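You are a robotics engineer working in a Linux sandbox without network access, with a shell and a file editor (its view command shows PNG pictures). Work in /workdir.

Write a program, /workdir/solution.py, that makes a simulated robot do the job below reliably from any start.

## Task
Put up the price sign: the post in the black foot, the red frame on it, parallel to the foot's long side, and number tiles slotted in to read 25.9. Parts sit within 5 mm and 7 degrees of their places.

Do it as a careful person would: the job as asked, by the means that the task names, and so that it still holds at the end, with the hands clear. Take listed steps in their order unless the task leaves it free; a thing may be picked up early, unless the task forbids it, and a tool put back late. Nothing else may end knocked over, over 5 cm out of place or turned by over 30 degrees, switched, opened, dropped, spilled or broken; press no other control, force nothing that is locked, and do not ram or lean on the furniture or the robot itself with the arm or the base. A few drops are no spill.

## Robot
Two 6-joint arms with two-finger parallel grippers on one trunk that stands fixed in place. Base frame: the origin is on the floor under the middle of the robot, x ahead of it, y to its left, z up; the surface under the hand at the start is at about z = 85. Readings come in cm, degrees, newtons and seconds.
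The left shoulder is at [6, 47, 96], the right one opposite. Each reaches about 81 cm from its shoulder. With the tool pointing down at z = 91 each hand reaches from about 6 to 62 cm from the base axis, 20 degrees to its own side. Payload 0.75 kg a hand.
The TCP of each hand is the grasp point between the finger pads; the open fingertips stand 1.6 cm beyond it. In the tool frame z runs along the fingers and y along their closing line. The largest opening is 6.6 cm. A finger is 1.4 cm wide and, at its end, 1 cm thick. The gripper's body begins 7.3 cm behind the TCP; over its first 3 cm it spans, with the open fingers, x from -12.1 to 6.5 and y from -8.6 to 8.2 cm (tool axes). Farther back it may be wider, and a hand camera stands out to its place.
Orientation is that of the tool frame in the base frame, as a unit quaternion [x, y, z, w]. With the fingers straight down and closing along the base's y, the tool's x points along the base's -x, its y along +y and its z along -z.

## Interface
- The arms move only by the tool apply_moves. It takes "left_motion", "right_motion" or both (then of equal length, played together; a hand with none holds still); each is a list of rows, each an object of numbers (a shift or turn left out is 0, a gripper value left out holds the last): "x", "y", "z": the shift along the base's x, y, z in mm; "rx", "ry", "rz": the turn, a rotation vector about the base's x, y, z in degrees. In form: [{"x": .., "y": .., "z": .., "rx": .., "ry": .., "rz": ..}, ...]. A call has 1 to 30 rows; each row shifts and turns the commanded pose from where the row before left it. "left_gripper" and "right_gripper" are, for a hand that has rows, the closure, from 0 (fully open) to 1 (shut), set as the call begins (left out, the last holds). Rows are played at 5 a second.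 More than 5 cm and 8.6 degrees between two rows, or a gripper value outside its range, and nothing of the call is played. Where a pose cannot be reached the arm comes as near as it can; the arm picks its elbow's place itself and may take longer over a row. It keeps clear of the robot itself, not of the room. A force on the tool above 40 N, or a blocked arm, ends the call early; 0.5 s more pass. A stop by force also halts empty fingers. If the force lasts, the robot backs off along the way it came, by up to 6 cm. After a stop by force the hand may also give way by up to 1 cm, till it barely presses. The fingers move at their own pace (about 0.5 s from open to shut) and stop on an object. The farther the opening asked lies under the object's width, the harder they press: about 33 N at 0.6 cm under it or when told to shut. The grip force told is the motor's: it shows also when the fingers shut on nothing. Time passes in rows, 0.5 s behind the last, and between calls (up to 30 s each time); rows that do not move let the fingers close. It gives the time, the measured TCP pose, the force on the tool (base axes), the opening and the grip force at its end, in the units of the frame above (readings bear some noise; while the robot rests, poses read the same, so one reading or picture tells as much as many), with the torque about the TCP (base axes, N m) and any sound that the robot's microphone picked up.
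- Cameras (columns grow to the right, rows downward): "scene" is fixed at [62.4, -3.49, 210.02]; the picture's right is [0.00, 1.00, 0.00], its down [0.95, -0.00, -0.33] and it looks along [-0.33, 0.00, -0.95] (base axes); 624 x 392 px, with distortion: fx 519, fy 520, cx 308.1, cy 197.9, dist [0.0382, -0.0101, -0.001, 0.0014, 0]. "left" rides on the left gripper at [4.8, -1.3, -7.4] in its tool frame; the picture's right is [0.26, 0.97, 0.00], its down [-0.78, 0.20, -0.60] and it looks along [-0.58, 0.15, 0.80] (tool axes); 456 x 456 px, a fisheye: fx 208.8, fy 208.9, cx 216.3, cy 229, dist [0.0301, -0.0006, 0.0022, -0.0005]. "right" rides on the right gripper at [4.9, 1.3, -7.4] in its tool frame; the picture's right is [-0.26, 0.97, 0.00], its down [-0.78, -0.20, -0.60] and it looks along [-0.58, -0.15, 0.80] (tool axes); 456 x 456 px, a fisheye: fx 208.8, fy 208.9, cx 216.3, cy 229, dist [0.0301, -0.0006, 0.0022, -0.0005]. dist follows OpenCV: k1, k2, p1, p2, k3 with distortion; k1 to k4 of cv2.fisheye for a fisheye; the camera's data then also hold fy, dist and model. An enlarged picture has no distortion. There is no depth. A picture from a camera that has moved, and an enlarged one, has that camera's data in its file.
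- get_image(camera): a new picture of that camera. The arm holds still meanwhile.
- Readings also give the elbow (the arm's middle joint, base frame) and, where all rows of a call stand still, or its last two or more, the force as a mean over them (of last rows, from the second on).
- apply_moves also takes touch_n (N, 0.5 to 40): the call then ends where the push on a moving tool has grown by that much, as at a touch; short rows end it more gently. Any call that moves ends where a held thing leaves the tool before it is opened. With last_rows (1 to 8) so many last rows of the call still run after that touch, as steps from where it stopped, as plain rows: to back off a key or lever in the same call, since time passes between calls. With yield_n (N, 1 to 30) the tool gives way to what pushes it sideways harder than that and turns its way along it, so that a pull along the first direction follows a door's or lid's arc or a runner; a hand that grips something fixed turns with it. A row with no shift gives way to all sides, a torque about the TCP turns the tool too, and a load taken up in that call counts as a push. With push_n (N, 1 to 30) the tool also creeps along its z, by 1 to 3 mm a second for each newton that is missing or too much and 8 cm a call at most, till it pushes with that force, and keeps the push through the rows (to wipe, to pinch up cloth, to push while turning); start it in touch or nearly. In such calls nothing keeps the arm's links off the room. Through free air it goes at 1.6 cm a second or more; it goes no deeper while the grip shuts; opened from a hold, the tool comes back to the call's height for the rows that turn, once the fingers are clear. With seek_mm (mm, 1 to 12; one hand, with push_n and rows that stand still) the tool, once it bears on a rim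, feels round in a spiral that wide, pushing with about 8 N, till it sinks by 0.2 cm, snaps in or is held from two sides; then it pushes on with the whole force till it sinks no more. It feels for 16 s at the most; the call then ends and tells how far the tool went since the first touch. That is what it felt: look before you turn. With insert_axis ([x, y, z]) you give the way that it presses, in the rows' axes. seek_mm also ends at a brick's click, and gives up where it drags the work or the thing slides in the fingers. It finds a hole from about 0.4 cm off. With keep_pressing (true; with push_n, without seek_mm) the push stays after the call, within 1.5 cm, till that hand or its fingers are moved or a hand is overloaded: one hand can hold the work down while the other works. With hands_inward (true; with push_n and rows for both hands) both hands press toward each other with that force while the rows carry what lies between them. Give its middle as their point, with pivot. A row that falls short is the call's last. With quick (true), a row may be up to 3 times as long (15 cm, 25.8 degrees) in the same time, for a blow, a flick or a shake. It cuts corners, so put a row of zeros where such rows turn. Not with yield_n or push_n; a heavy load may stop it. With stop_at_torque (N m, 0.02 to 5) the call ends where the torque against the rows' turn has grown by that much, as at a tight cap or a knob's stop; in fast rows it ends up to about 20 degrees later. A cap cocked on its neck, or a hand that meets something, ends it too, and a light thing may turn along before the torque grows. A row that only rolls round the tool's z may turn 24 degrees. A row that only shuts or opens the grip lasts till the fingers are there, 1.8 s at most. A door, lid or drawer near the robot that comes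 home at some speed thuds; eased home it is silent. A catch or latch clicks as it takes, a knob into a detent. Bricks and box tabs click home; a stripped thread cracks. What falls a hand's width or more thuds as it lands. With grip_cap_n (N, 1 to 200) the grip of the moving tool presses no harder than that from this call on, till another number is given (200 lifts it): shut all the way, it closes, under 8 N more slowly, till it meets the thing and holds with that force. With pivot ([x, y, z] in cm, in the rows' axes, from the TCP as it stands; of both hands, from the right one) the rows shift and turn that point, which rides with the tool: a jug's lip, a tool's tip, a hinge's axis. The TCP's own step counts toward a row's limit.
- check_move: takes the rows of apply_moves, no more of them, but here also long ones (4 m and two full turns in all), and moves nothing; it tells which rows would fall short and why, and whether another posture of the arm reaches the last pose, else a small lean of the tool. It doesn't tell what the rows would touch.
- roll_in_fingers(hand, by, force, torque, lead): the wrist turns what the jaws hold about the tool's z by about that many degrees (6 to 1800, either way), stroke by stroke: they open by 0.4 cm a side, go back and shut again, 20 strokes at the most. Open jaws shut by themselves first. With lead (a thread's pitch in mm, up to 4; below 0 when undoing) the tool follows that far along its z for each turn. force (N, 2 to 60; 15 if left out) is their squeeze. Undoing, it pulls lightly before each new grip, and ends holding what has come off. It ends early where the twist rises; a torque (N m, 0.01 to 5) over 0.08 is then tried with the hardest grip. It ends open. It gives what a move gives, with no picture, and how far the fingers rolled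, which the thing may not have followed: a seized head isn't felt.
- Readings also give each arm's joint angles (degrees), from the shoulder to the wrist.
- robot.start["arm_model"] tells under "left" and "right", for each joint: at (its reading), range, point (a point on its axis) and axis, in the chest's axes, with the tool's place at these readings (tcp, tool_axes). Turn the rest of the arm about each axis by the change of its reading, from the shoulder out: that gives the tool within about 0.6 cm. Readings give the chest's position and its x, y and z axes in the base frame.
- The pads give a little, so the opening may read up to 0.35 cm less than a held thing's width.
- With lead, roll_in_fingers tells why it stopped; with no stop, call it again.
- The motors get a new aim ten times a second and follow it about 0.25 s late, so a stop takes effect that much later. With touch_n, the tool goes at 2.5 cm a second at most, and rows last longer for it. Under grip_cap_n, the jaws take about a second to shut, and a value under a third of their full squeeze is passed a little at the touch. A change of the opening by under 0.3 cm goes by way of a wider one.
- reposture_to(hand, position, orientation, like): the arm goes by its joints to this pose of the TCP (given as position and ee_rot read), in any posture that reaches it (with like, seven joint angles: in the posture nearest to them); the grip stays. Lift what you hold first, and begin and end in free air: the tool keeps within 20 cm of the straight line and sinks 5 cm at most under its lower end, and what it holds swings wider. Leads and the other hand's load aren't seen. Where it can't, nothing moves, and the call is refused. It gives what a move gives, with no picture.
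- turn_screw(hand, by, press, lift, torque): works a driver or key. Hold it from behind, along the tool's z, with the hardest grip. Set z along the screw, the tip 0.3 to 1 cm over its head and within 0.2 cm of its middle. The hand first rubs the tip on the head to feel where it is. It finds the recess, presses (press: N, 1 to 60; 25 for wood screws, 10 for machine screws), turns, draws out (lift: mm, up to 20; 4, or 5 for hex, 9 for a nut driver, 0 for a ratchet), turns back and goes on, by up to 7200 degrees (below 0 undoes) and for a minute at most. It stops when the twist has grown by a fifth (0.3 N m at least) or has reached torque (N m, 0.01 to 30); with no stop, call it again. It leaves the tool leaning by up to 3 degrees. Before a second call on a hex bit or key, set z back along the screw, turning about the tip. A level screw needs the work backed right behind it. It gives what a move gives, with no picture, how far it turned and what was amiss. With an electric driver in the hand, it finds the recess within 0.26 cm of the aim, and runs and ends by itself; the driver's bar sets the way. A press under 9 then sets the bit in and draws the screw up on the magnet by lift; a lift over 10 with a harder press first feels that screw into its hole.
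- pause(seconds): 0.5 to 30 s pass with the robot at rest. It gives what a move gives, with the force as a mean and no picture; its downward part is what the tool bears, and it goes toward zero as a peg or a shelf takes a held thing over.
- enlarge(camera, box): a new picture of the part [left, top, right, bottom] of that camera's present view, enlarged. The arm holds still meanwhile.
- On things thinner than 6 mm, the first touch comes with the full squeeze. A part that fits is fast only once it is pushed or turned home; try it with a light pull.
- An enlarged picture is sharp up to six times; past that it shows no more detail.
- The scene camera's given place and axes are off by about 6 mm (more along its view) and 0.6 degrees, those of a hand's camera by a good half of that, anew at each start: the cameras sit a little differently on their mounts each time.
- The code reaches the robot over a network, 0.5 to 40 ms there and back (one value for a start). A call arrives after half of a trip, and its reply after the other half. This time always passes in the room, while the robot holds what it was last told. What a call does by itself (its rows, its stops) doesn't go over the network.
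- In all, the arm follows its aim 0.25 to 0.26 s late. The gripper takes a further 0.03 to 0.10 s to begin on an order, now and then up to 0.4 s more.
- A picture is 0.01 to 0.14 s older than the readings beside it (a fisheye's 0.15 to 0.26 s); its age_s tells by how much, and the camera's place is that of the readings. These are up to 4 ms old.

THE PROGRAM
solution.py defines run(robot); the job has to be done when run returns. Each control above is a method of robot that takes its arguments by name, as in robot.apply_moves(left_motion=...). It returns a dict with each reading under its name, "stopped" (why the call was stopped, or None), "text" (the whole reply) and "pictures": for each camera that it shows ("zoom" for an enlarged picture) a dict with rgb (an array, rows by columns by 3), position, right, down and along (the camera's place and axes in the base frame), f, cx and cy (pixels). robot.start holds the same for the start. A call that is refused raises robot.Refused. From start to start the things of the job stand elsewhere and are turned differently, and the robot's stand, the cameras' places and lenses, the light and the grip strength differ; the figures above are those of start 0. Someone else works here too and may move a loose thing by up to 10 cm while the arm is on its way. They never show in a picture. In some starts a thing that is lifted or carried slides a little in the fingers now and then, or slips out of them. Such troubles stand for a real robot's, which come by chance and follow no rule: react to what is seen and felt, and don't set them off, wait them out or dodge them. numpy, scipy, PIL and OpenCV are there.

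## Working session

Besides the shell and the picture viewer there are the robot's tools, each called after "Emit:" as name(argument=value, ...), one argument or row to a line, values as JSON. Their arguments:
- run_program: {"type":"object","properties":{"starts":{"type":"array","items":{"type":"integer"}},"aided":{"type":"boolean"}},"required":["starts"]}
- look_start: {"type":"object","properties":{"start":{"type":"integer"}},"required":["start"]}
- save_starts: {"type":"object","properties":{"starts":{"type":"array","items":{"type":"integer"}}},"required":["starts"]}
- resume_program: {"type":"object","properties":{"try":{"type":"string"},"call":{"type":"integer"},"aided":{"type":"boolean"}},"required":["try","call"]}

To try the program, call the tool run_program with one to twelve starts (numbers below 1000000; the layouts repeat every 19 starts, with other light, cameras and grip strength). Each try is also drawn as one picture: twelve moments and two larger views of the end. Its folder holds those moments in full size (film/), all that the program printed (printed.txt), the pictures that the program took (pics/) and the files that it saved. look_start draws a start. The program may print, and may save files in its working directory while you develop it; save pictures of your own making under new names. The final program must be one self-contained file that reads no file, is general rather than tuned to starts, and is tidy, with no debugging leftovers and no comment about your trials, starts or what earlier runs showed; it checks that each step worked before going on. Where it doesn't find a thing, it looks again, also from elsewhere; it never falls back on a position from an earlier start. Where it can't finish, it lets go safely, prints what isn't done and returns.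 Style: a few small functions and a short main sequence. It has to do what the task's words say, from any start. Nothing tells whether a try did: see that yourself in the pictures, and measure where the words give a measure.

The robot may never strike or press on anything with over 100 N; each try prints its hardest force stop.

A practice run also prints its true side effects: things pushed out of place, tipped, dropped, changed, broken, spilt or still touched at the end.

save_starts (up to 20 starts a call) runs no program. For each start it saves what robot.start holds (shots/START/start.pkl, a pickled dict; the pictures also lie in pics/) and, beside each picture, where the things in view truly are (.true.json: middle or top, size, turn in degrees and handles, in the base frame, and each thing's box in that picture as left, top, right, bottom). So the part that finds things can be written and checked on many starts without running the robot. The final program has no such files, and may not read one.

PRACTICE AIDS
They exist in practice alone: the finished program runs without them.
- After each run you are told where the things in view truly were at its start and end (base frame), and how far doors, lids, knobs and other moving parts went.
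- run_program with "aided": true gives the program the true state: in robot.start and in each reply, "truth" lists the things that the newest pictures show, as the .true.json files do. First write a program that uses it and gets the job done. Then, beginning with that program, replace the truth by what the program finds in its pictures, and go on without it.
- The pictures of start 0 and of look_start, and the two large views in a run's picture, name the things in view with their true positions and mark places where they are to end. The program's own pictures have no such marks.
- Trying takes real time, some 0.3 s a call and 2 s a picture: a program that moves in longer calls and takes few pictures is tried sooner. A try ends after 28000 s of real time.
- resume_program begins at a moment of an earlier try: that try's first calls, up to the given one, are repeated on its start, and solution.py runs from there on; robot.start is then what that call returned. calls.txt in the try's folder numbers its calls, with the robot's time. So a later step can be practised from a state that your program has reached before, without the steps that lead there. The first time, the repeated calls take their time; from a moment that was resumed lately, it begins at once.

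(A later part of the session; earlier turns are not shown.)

Emit:
run_program(
  starts=[300,301,302,303,304,305,306,307,308,309],
)

```text
start 300: the program ran to its end; ended at 675 s after 326 calls; force stops 0; side effects: none; picture: runs/047_start300/film.png
truly, at the start (base frame, cm): sign foot middle [43.4, 0.4, 86.9], turned 164.0 degrees; sign post middle [41.4, -12.3, 91.1], turned -82.0 degrees; price frame middle [46.0, 18.9, 88.8], turned -122.0 degrees; number two tile middle [41.1, -30.5, 88.9], turned -82.0 degrees; number five tile middle [44.9, -17.5, 88.9], turned -82.0 degrees; number nine tile middle [46.7, -29.7, 88.9], turned -82.0 degrees; number eight tile middle [39.4, -18.2, 88.9], turned -82.0 degrees; number one tile middle [40.3, -24.4, 88.9], turned -82.0 degrees; tile holder middle [42.7, -22.0, 86.2], turned -82.0 degrees; number four tile middle [45.8, -23.6, 88.9], turned -82.0 degrees; power switch middle [62.7, 25.5, 90.0], turned to 10.0 degrees (shut -10.0, open 10.0)
truly, at the end (base frame, cm): sign foot middle [43.7, -3.2, 86.9], turned -169.0 degrees; sign post middle [43.7, -3.2, 91.7], turned -169.0 degrees; price frame middle [43.6, -3.2, 98.6], turned -169.0 degrees; number two tile middle [46.8, -2.6, 101.1], turned -169.0 degrees; number five tile middle [42.5, -3.4, 101.1], turned -169.0 degrees; number nine tile middle [37.5, -4.4, 101.1], turned -169.0 degrees; number one tile middle [40.1, -24.4, 88.9], turned -82.0 degrees; number eight tile middle [39.3, -18.3, 88.9], turned -82.0 degrees; number four tile middle [45.6, -23.6, 88.9], turned -82.0 degrees; tile holder middle [42.6, -22.0, 86.2], turned -82.0 degrees
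truly, parts that move: power switch turns from -10 (shut) to 10 (open) degrees: 10 at the start, 10 to 10 on the way, 10 at the end; clear key slides from 0 (shut) to 3 (open) mm: -0 at the start, -0 to -0 on the way, -0 at the end; print key slides from 0 (shut) to 3 (open) mm: -0 at the start, -0 to -0 on the way, -0 at the end; left bench drawer slides from 0 (shut) to 380 (open) mm: 0 at the start, 0 to 0 on the way, 0 at the end; printer lid turns from 0 (shut) to 105 (open) degrees: -0 at the start, -0 to -0 on the way, -0 at the end

start 301: the program ran to its end; ended at 635 s after 313 calls; force stops 0; side effects: none; picture: runs/047_start301/film.png
truly, at the start (base frame, cm): sign foot middle [49.9, 0.4, 86.9], turned 33.0 degrees; sign post middle [48.8, -17.3, 91.1], turned -98.0 degrees; price frame middle [48.9, 20.1, 88.8], turned 24.0 degrees; number two tile middle [43.4, -34.7, 88.9], turned -98.0 degrees; number five tile middle [50.8, -23.2, 88.9], turned -98.0 degrees; number nine tile middle [49.0, -35.5, 88.9], turned -98.0 degrees; number eight tile middle [45.2, -22.4, 88.9], turned -98.0 degrees; power switch middle [62.7, 20.5, 90.0], turned to 10.0 degrees (shut -10.0, open 10.0); right bench drawer middle [52.2, -68.9, 69.1], slid to 0.0 (shut 0.0, open 38.0); number one tile middle [44.3, -28.6, 88.9], turned -98.0 degrees; clear key middle [67.5, 18.0, 89.9], slid to -0.0 (shut 0.0, open 0.3)
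truly, at the end (base frame, cm): sign foot middle [45.0, -2.9, 86.9], turned 78.0 degrees; sign post middle [45.0, -2.9, 91.7], turned -12.0 degrees; price frame middle [45.0, -3.0, 98.6], turned -102.0 degrees; number two tile middle [45.7, 0.2, 101.1], turned -102.0 degrees; number five tile middle [44.8, -4.1, 101.1], turned -102.0 degrees; number nine tile middle [43.7, -9.0, 101.1], turned -103.0 degrees; number one tile middle [44.3, -28.6, 88.9], turned -98.0 degrees; number four tile middle [49.8, -29.4, 88.9], turned -98.0 degrees; number eight tile middle [45.2, -22.4, 88.9], turned -98.0 degrees; tile holder middle [47.3, -27.0, 86.2], turned -98.0 degrees
truly, parts that move: power switch turns from -10 (shut) to 10 (open) degrees: 10 at the start, 10 to 10 on the way, 10 at the end; right bench drawer slides from 0 (shut) to 380 (open) mm: 0 at the start, 0 to 0 on the way, 0 at the end; clear key slides from 0 (shut) to 3 (open) mm: -0 at the start, -0 to -0 on the way, -0 at the end; print key slides from 0 (shut) to 3 (open) mm: -0 at the start, -0 to -0 on the way, -0 at the end; left bench drawer slides from 0 (shut) to 380 (open) mm: 0 at the start, 0 to 0 on the way, 0 at the end; printer lid turns from 0 (shut) to 105 (open) degrees: -0 at the start, -0 to -0 on the way, -0 at the end

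start 302: the program ran to its end; ended at 753 s after 374 calls; force stops 0; side effects: none; picture: runs/047_start302/film.png
truly, at the start (base frame, cm): sign foot middle [37.8, 0.6, 86.9], turned -6.0 degrees; sign post middle [44.9, -12.6, 91.1], turned -103.0 degrees; price frame middle [37.1, 14.8, 88.8], turned -177.0 degrees; number two tile middle [38.2, -29.5, 88.9], turned -103.0 degrees; number five tile middle [46.4, -18.7, 88.9], turned -103.0 degrees; number nine tile middle [43.6, -30.8, 88.9], turned -103.0 degrees; number eight tile middle [40.9, -17.4, 88.9], turned -103.0 degrees; power switch middle [52.7, 25.5, 90.0], turned to 10.0 degrees (shut -10.0, open 10.0); clear key middle [57.5, 23.0, 89.9], slid to -0.0 (shut 0.0, open 0.3); number one tile middle [39.5, -23.5, 88.9], turned -103.0 degrees; right-foot black cat slipper middle [67.0, -68.5, 89.4], turned -88.0 degrees; print key middle [57.5, 28.0, 89.9], slid to -0.0 (shut 0.0, open 0.3); left-foot black cat slipper middle [67.0, -80.3, 89.4], turned -91.0 degrees; tile holder middle [42.7, -22.2, 86.2], turned -103.0 degrees; number four tile middle [45.0, -24.7, 88.9], turned -103.0 degrees; delivery tray middle [67.5, -86.5, 88.5], turned -90.0 degrees
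truly, at the end (base frame, cm): sign foot middle [33.5, -2.7, 86.9], turned 5.0 degrees; sign post middle [33.5, -2.7, 91.7], turned -85.0 degrees; price frame middle [33.5, -2.6, 98.6], turned -175.0 degrees; number two tile middle [36.8, -2.4, 101.1], turned -175.0 degrees; number five tile middle [32.3, -2.8, 101.1], turned -175.0 degrees; number nine tile middle [27.3, -3.2, 101.1], turned -175.0 degrees; number one tile middle [39.3, -23.5, 88.9], turned -103.0 degrees; number four tile middle [44.8, -24.7, 88.9], turned -103.0 degrees; tile holder middle [42.5, -22.1, 86.2], turned -103.0 degrees
truly, parts that move: power switch turns from -10 (shut) to 10 (open) degrees: 10 at the start, 10 to 10 on the way, 10 at the end; clear key slides from 0 (shut) to 3 (open) mm: -0 at the start, -0 to -0 on the way, -0 at the end; print key slides from 0 (shut) to 3 (open) mm: -0 at the start, -0 to -0 on the way, -0 at the end; left bench drawer slides from 0 (shut) to 380 (open) mm: 0 at the start, 0 to 0 on the way, 0 at the end; printer lid turns from 0 (shut) to 105 (open) degrees: -0 at the start, -0 to -0 on the way, -0 at the end

start 303: the program ran to its end; ended at 715 s after 354 calls; force stops 0; side effects: none; picture: runs/047_start303/film.png
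truly, at the start (base frame, cm): sign foot middle [37.0, 1.0, 86.9], turned -178.0 degrees; sign post middle [37.4, -13.1, 91.1], turned -83.0 degrees; price frame middle [38.7, 25.2, 88.8], turned -162.0 degrees; number two tile middle [37.0, -31.3, 88.9], turned -83.0 degrees; number five tile middle [40.9, -18.2, 88.9], turned -83.0 degrees; number nine tile middle [42.6, -30.5, 88.9], turned -83.0 degrees; number eight tile middle [35.4, -19.0, 88.9], turned -83.0 degrees; number one tile middle [36.2, -25.1, 88.9], turned -83.0 degrees; number four tile middle [41.7, -24.4, 88.9], turned -83.0 degrees; tile holder middle [38.7, -22.8, 86.2], turned -83.0 degrees; power switch middle [52.7, 25.5, 90.0], turned to 10.0 degrees (shut -10.0, open 10.0); clear key middle [57.5, 23.0, 89.9], slid to -0.0 (shut 0.0, open 0.3); print key middle [57.5, 28.0, 89.9], slid to -0.0 (shut 0.0, open 0.3); price station middle [66.5, 16.5, 95.7], turned -90.0 degrees
truly, at the end (base frame, cm): sign foot middle [34.2, -1.8, 86.9], turned -178.0 degrees; sign post middle [34.2, -1.8, 91.7], turned 1.0 degrees; price frame middle [34.1, -1.8, 98.6], turned -179.0 degrees; number two tile middle [37.4, -1.8, 101.1], turned -179.0 degrees; number five tile middle [33.1, -1.9, 101.1], turned -179.0 degrees; number nine tile middle [27.9, -2.0, 101.1], turned -179.0 degrees; number one tile middle [36.1, -25.2, 88.9], turned -82.0 degrees; number four tile middle [41.6, -24.4, 88.9], turned -82.0 degrees; number eight tile middle [35.3, -19.0, 88.9], turned -83.0 degrees; tile holder middle [38.6, -22.8, 86.2], turned -83.0 degrees
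truly, parts that move: power switch turns from -10 (shut) to 10 (open) degrees: 10 at the start, 10 to 10 on the way, 10 at the end; clear key slides from 0 (shut) to 3 (open) mm: -0 at the start, -0 to -0 on the way, -0 at the end; print key slides from 0 (shut) to 3 (open) mm: -0 at the start, -0 to -0 on the way, -0 at the end; left bench drawer slides from 0 (shut) to 380 (open) mm: 0 at the start, 0 to 0 on the way, 0 at the end; printer lid turns from 0 (shut) to 105 (open) degrees: -0 at the start, -0 to -0 on the way, -0 at the end; right bench drawer slides from 0 (shut) to 380 (open) mm: 0 at the start, 0 to 0 on the way, 0 at the end
Setback: the foot is not where it was

start 304: the program ran to its end; ended at 659 s after 328 calls; force stops 0; side effects: none; picture: runs/047_start304/film.png
truly, at the start (base frame, cm): sign foot middle [33.4, 2.4, 86.9], turned 90.0 degrees; sign post middle [31.7, -12.1, 91.1], turned -72.0 degrees; price frame middle [36.3, 19.0, 88.8], turned 3.0 degrees; number two tile middle [34.5, -30.1, 88.9], turned -72.0 degrees; number five tile middle [36.0, -16.6, 88.9], turned -72.0 degrees; number nine tile middle [39.8, -28.4, 88.9], turned -72.0 degrees; number eight tile middle [30.7, -18.3, 88.9], turned -72.0 degrees; number one tile middle [32.6, -24.2, 88.9], turned -72.0 degrees; number four tile middle [37.9, -22.5, 88.9], turned -72.0 degrees; tile holder middle [34.7, -21.5, 86.2], turned -72.0 degrees; power switch middle [52.7, 20.5, 90.0], turned to 10.0 degrees (shut -10.0, open 10.0); clear key middle [57.5, 18.0, 89.9], slid to -0.0 (shut 0.0, open 0.3); print key middle [57.5, 23.0, 89.9], slid to -0.0 (shut 0.0, open 0.3); price station middle [66.5, 11.5, 95.7], turned -90.0 degrees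; left bench drawer middle [42.2, -21.2, 69.1], slid to 0.0 (shut 0.0, open 38.0); right-foot cream plush mule middle [67.0, -17.6, 88.8], turned -87.0 degrees
truly, at the end (base frame, cm): sign foot middle [33.4, 2.4, 86.9], turned 90.0 degrees; sign post middle [33.4, 2.4, 91.7], turned -90.0 degrees; price frame middle [33.4, 2.3, 98.6], turned -90.0 degrees; number two tile middle [33.3, 5.6, 101.1], turned -90.0 degrees; number five tile middle [33.3, 1.3, 101.1], turned -90.0 degrees; number nine tile middle [33.4, -3.9, 101.1], turned -90.0 degrees; number one tile middle [32.6, -24.2, 88.9], turned -72.0 degrees; number four tile middle [37.9, -22.5, 88.9], turned -72.0 degrees; number eight tile middle [30.7, -18.3, 88.9], turned -72.0 degrees; tile holder middle [34.6, -21.5, 86.2], turned -72.0 degrees
truly, parts that move: power switch turns from -10 (shut) to 10 (open) degrees: 10 at the start, 10 to 10 on the way, 10 at the end; clear key slides from 0 (shut) to 3 (open) mm: -0 at the start, -0 to -0 on the way, -0 at the end; print key slides from 0 (shut) to 3 (open) mm: -0 at the start, -0 to -0 on the way, -0 at the end; left bench drawer slides from 0 (shut) to 380 (open) mm: 0 at the start, 0 to 0 on the way, 0 at the end; printer lid turns from 0 (shut) to 105 (open) degrees: -0 at the start, -0 to -0 on the way, -0 at the end

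start 305: the program ran to its end; ended at 661 s after 327 calls; force stops 0; side effects: none; picture: runs/047_start305/film.png
truly, at the start (base frame, cm): sign foot middle [39.3, -0.8, 86.9], turned 47.0 degrees; sign post middle [31.0, -16.5, 91.1], turned -85.0 degrees; price frame middle [39.1, 18.7, 88.8], turned -80.0 degrees; number two tile middle [29.6, -34.7, 88.9], turned -85.0 degrees; number five tile middle [34.2, -21.9, 88.9], turned -85.0 degrees; number nine tile middle [35.2, -34.2, 88.9], turned -85.0 degrees; number eight tile middle [28.6, -22.3, 88.9], turned -85.0 degrees; number four tile middle [34.7, -28.0, 88.9], turned -85.0 degrees; number one tile middle [29.1, -28.5, 88.9], turned -85.0 degrees; tile holder middle [31.8, -26.3, 86.2], turned -85.0 degrees; power switch middle [52.7, 20.5, 90.0], turned to 10.0 degrees (shut -10.0, open 10.0); clear key middle [57.5, 18.0, 89.9], slid to -0.0 (shut 0.0, open 0.3); print key middle [57.5, 23.0, 89.9], slid to -0.0 (shut 0.0, open 0.3); right-foot cream plush mule middle [67.0, -17.6, 88.8], turned -87.0 degrees; left bench drawer middle [42.2, -21.2, 69.1], slid to 0.0 (shut 0.0, open 38.0); left-foot cream plush mule middle [67.0, -29.9, 88.7], turned -93.0 degrees
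truly, at the end (base frame, cm): sign foot middle [39.4, -0.7, 86.9], turned 74.0 degrees; sign post middle [39.4, -0.7, 91.7], turned -106.0 degrees; price frame middle [39.3, -0.7, 98.6], turned -106.0 degrees; number two tile middle [40.2, 2.4, 101.1], turned -106.0 degrees; number five tile middle [39.0, -1.7, 101.1], turned -106.0 degrees; number nine tile middle [37.5, -6.7, 101.1], turned -106.0 degrees; number one tile middle [29.1, -28.5, 88.9], turned -85.0 degrees; number four tile middle [34.7, -28.0, 88.9], turned -85.0 degrees; number eight tile middle [28.6, -22.3, 88.9], turned -85.0 degrees; tile holder middle [31.7, -26.3, 86.2], turned -85.0 degrees
truly, parts that move: power switch turns from -10 (shut) to 10 (open) degrees: 10 at the start, 10 to 10 on the way, 10 at the end; clear key slides from 0 (shut) to 3 (open) mm: -0 at the start, -0 to -0 on the way, -0 at the end; print key slides from 0 (shut) to 3 (open) mm: -0 at the start, -0 to -0 on the way, -0 at the end; left bench drawer slides from 0 (shut) to 380 (open) mm: 0 at the start, 0 to 0 on the way, 0 at the end; printer lid turns from 0 (shut) to 105 (open) degrees: -0 at the start, -0 to -0 on the way, -0 at the end

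start 306: the program ran to its end; ended at 569 s after 280 calls; force stops 0; side effects: none; picture: runs/047_start306/film.png
truly, at the start (base frame, cm): sign foot middle [38.8, 0.5, 86.9], turned 86.0 degrees; sign post middle [36.9, -15.0, 91.1], turned -82.0 degrees; price frame middle [39.4, 22.1, 88.8], turned -47.0 degrees; number two tile middle [36.7, -33.2, 88.9], turned -82.0 degrees; number five tile middle [40.5, -20.1, 88.9], turned -82.0 degrees; number nine tile middle [42.2, -32.4, 88.9], turned -82.0 degrees; number eight tile middle [34.9, -20.9, 88.9], turned -82.0 degrees; number one tile middle [35.8, -27.1, 88.9], turned -82.0 degrees; number four tile middle [41.4, -26.3, 88.9], turned -82.0 degrees; tile holder middle [38.3, -24.7, 86.2], turned -82.0 degrees; power switch middle [52.7, 25.5, 90.0], turned to 10.0 degrees (shut -10.0, open 10.0); clear key middle [57.5, 23.0, 89.9], slid to -0.0 (shut 0.0, open 0.3); print key middle [57.5, 28.0, 89.9], slid to -0.0 (shut 0.0, open 0.3); left bench drawer middle [42.2, -16.2, 69.1], slid to 0.0 (shut 0.0, open 38.0); right-foot cream plush mule middle [67.0, -12.6, 88.8], turned -87.0 degrees; left-foot cream plush mule middle [67.0, -24.9, 88.7], turned -93.0 degrees
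truly, at the end (base frame, cm): sign foot middle [38.8, 0.5, 86.9], turned 86.0 degrees; sign post middle [38.8, 0.5, 91.7], turned -94.0 degrees; price frame middle [38.8, 0.5, 98.6], turned -94.0 degrees; number two tile middle [38.9, 3.7, 101.1], turned -94.0 degrees; number five tile middle [38.7, -0.7, 101.1], turned -94.0 degrees; number nine tile middle [38.4, -5.8, 101.1], turned -94.0 degrees; number one tile middle [35.8, -27.1, 88.9], turned -82.0 degrees; number four tile middle [41.3, -26.3, 88.9], turned -82.0 degrees; number eight tile middle [34.9, -20.9, 88.9], turned -82.0 degrees; tile holder middle [38.3, -24.7, 86.2], turned -82.0 degrees
truly, parts that move: power switch turns from -10 (shut) to 10 (open) degrees: 10 at the start, 10 to 10 on the way, 10 at the end; clear key slides from 0 (shut) to 3 (open) mm: -0 at the start, -0 to -0 on the way, -0 at the end; print key slides from 0 (shut) to 3 (open) mm: -0 at the start, -0 to -0 on the way, -0 at the end; left bench drawer slides from 0 (shut) to 380 (open) mm: 0 at the start, 0 to 0 on the way, 0 at the end; printer lid turns from 0 (shut) to 105 (open) degrees: -0 at the start, -0 to -0 on the way, -0 at the end

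start 307: the program ran to its end; ended at 558 s after 290 calls; force stops 0; side effects: none; picture: runs/047_start307/film.png
truly, at the start (base frame, cm): sign foot middle [35.0, -7.7, 86.9], turned -164.0 degrees; sign post middle [43.8, -26.6, 91.1], turned -101.0 degrees; price frame middle [39.9, 7.6, 88.8], turned 28.0 degrees; number two tile middle [37.5, -43.7, 88.9], turned -101.0 degrees; number five tile middle [45.4, -32.7, 88.9], turned -101.0 degrees; number nine tile middle [43.0, -44.8, 88.9], turned -101.0 degrees; number eight tile middle [39.9, -31.6, 88.9], turned -101.0 degrees; number one tile middle [38.7, -37.6, 88.9], turned -101.0 degrees; number four tile middle [44.2, -38.8, 88.9], turned -101.0 degrees; tile holder middle [41.9, -36.2, 86.2], turned -101.0 degrees; power switch middle [52.7, 10.5, 90.0], turned to 10.0 degrees (shut -10.0, open 10.0); right-foot cream plush mule middle [67.0, -27.6, 88.8], turned -87.0 degrees; clear key middle [57.5, 8.0, 89.9], slid to -0.0 (shut 0.0, open 0.3); print key middle [57.5, 13.0, 89.9], slid to -0.0 (shut 0.0, open 0.3); left-foot cream plush mule middle [67.0, -40.0, 88.7], turned -93.0 degrees; left bench drawer middle [42.2, -31.2, 69.1], slid to 0.0 (shut 0.0, open 38.0)
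truly, at the end (base frame, cm): sign foot middle [35.0, -7.7, 86.9], turned -164.0 degrees; sign post middle [35.0, -7.7, 91.7], turned 16.0 degrees; price frame middle [35.0, -7.7, 98.6], turned 16.0 degrees; number two tile middle [31.8, -8.6, 101.1], turned 16.0 degrees; number five tile middle [36.0, -7.4, 101.1], turned 16.0 degrees; number nine tile middle [40.9, -6.0, 101.1], turned 16.0 degrees; number one tile middle [38.7, -37.6, 88.9], turned -101.0 degrees; number four tile middle [44.2, -38.8, 88.9], turned -101.0 degrees; number eight tile middle [39.9, -31.6, 88.9], turned -101.0 degrees; tile holder middle [41.8, -36.2, 86.2], turned -101.0 degrees
truly, parts that move: power switch turns from -10 (shut) to 10 (open) degrees: 10 at the start, 10 to 10 on the way, 10 at the end; clear key slides from 0 (shut) to 3 (open) mm: -0 at the start, -0 to -0 on the way, -0 at the end; print key slides from 0 (shut) to 3 (open) mm: -0 at the start, -0 to -0 on the way, -0 at the end; left bench drawer slides from 0 (shut) to 380 (open) mm: 0 at the start, 0 to 0 on the way, 0 at the end; printer lid turns from 0 (shut) to 105 (open) degrees: -0 at the start, -0 to -0 on the way, -0 at the end

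start 308: the program ran to its end; ended at 747 s after 350 calls; force stops 0; side effects: none; picture: runs/047_start308/film.png
truly, at the start (base frame, cm): sign foot middle [36.1, 0.0, 86.9], turned -17.0 degrees; sign post middle [30.7, -15.5, 91.1], turned -63.0 degrees; price frame middle [36.2, 19.2, 88.8], turned 19.0 degrees; number two tile middle [36.2, -32.9, 88.9], turned -63.0 degrees; number five tile middle [35.7, -19.3, 88.9], turned -63.0 degrees; number nine tile middle [41.3, -30.4, 88.9], turned -63.0 degrees; number eight tile middle [30.7, -21.8, 88.9], turned -63.0 degrees; number one tile middle [33.5, -27.3, 88.9], turned -63.0 degrees; number four tile middle [38.5, -24.8, 88.9], turned -63.0 degrees; tile holder middle [35.1, -24.3, 86.2], turned -63.0 degrees; power switch middle [52.7, 20.5, 90.0], turned to 10.0 degrees (shut -10.0, open 10.0); clear key middle [57.5, 18.0, 89.9], slid to -0.0 (shut 0.0, open 0.3); print key middle [57.5, 23.0, 89.9], slid to -0.0 (shut 0.0, open 0.3); left bench drawer middle [42.2, -21.2, 69.1], slid to 0.0 (shut 0.0, open 38.0); right-foot cream plush mule middle [67.0, -17.6, 88.8], turned -87.0 degrees
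truly, at the end (base frame, cm): sign foot middle [33.7, -2.7, 86.9], turned -4.0 degrees; sign post middle [33.7, -2.7, 91.7], turned 86.0 degrees; price frame middle [33.7, -2.7, 98.6], turned 176.0 degrees; number two tile middle [37.0, -2.9, 101.1], turned 176.0 degrees; number five tile middle [32.6, -2.6, 101.1], turned 176.0 degrees; number nine tile middle [27.5, -2.3, 101.1], turned 176.0 degrees; number one tile middle [33.4, -27.3, 88.9], turned -64.0 degrees; number eight tile middle [30.7, -21.8, 88.9], turned -64.0 degrees; number four tile middle [38.5, -24.8, 88.9], turned -63.0 degrees; tile holder middle [35.1, -24.3, 86.2], turned -64.0 degrees
truly, parts that move: power switch turns from -10 (shut) to 10 (open) degrees: 10 at the start, 10 to 10 on the way, 10 at the end; clear key slides from 0 (shut) to 3 (open) mm: -0 at the start, -0 to -0 on the way, -0 at the end; print key slides from 0 (shut) to 3 (open) mm: -0 at the start, -0 to -0 on the way, -0 at the end; left bench drawer slides from 0 (shut) to 380 (open) mm: 0 at the start, 0 to 0 on the way, 0 at the end; printer lid turns from 0 (shut) to 105 (open) degrees: -0 at the start, -0 to -0 on the way, -0 at the end

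start 309: the program ran to its end; ended at 582 s after 294 calls; force stops 0; side effects: none; picture: runs/047_start309/film.png
truly, at the start (base frame, cm): sign foot middle [31.7, -2.5, 86.9], turned 173.0 degrees; sign post middle [38.5, -19.3, 91.1], turned -86.0 degrees; price frame middle [43.1, 3.1, 88.8], turned -91.0 degrees; number two tile middle [37.1, -37.5, 88.9], turned -86.0 degrees; number five tile middle [41.7, -24.7, 88.9], turned -86.0 degrees; number nine tile middle [42.6, -37.0, 88.9], turned -86.0 degrees; number eight tile middle [36.1, -25.1, 88.9], turned -86.0 degrees; number one tile middle [36.6, -31.3, 88.9], turned -86.0 degrees; power switch middle [52.7, 15.5, 90.0], turned to 10.0 degrees (shut -10.0, open 10.0); number four tile middle [42.2, -30.9, 88.9], turned -86.0 degrees; tile holder middle [39.2, -29.1, 86.2], turned -86.0 degrees; clear key middle [57.5, 13.0, 89.9], slid to -0.0 (shut 0.0, open 0.3); print key middle [57.5, 18.0, 89.9], slid to -0.0 (shut 0.0, open 0.3); price station middle [66.5, 6.5, 95.7], turned -90.0 degrees
truly, at the end (base frame, cm): sign foot middle [31.7, -2.5, 86.9], turned 173.0 degrees; sign post middle [31.7, -2.5, 91.7], turned -98.0 degrees; price frame middle [31.7, -2.5, 98.6], turned 172.0 degrees; number two tile middle [34.9, -2.9, 101.1], turned 172.0 degrees; number five tile middle [30.5, -2.3, 101.1], turned 172.0 degrees; number nine tile middle [25.5, -1.6, 101.1], turned 172.0 degrees; number one tile middle [36.5, -31.3, 88.9], turned -86.0 degrees; number eight tile middle [36.1, -25.1, 88.9], turned -86.0 degrees; number four tile middle [42.1, -30.9, 88.9], turned -86.0 degrees; tile holder middle [39.2, -29.1, 86.2], turned -86.0 degrees
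truly, parts that move: power switch turns from -10 (shut) to 10 (open) degrees: 10 at the start, 10 to 10 on the way, 10 at the end; clear key slides from 0 (shut) to 3 (open) mm: -0 at the start, -0 to -0 on the way, -0 at the end; print key slides from 0 (shut) to 3 (open) mm: -0 at the start, -0 to -0 on the way, -0 at the end; left bench drawer slides from 0 (shut) to 380 (open) mm: 0 at the start, 0 to 0 on the way, 0 at the end; printer lid turns from 0 (shut) to 105 (open) degrees: -0 at the start, -0 to -0 on the way, -0 at the end; right bench drawer slides from 0 (shut) to 380 (open) mm: 0 at the start, 0 to 0 on the way, 0 at the end
```

View /workdir/runs/047_start304/film.png

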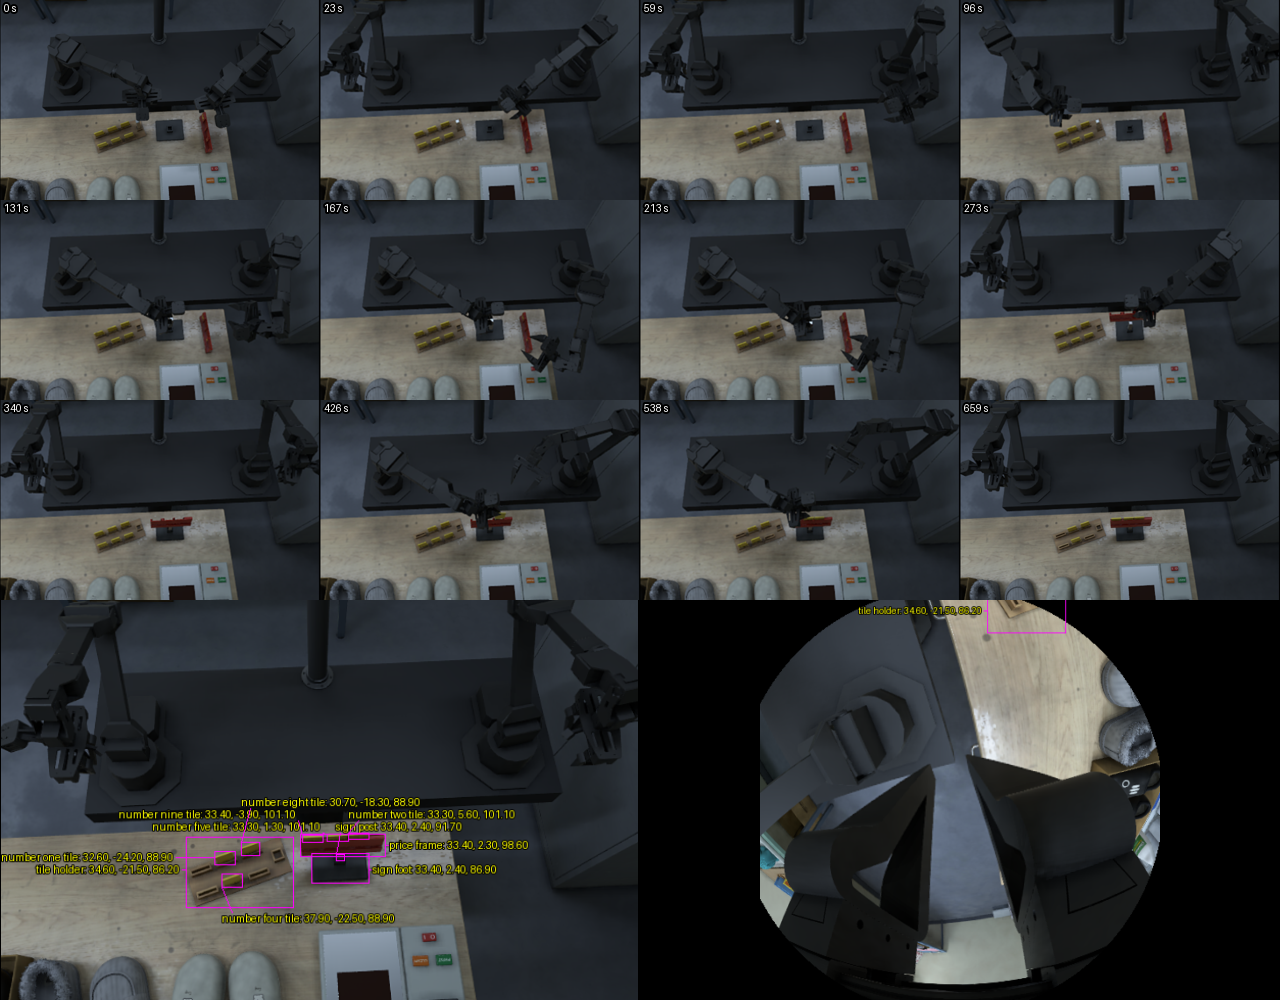

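```bash
cd /workdir && cp solution.py old/solution_047.py && ls runs/047_start304 runs/047_start304/film && for s in 300 301 302 303 304 305 306 307 308 309; do echo $s $(ls runs/047_start$s/pics/*.png | wc -l) $(cat runs/047_start$s/printed.txt); done; ls runs/047_start304/pics | tail -8; cat mont.py
```

```text
runs/047_start304:
calls.txt
film
film.png
pics
printed.txt
solution.py

runs/047_start304/film:
00_0s.png
01_23s.png
02_59s.png
03_96s.png
04_131s.png
05_167s.png
06_213s.png
07_273s.png
08_340s.png
09_426s.png
10_538s.png
11_659s.png
300 102
301 97
302 117
303 112 Setback: the foot is not where it was
304 97
305 106
306 91
307 89
308 106
309 89
345_zoom.json
345_zoom.png
346_zoom.json
346_zoom.png
365_left.json
365_left.png
366_zoom.json
366_zoom.png
import sys,cv2,numpy as np
def mont(files,out,cols=3,scale=1.0):
    ims=[cv2.imread(f) if isinstance(f,str) else f for f in files]
    if scale!=1: ims=[cv2.resize(i,None,fx=scale,fy=scale,interpolation=cv2.INTER_CUBIC) for i in ims]
    h=max(i.shape[0] for i in ims); w=max(i.shape[1] for i in ims)
    rows=(len(ims)+cols-1)//cols
    M=np.zeros((rows*h,cols*w,3),np.uint8)
    for k,i in enumerate(ims):
        y,x=k//cols*h,k%cols*w
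        M[y:y+i.shape[0],x:x+i.shape[1]]=i
        if isinstance(files[k],str): cv2.putText(M,files[k].split('/')[-1][:-4],(x+3,y+14),0,0.45,(0,255,255),1)
    cv2.imwrite(out,M)
if __name__=='__main__':
    mont(sys.argv[4:],sys.argv[1],int(sys.argv[2]),float(sys.argv[3]))
```

```bash
cd /workdir && python mont.py tmp/ends.jpg 5 0.6 $(for s in 300 301 302 303 304 305 306 307 308 309; do ls runs/047_start$s/pics/*zoom.png | tail -1; done)
```

```text
(no output)
```

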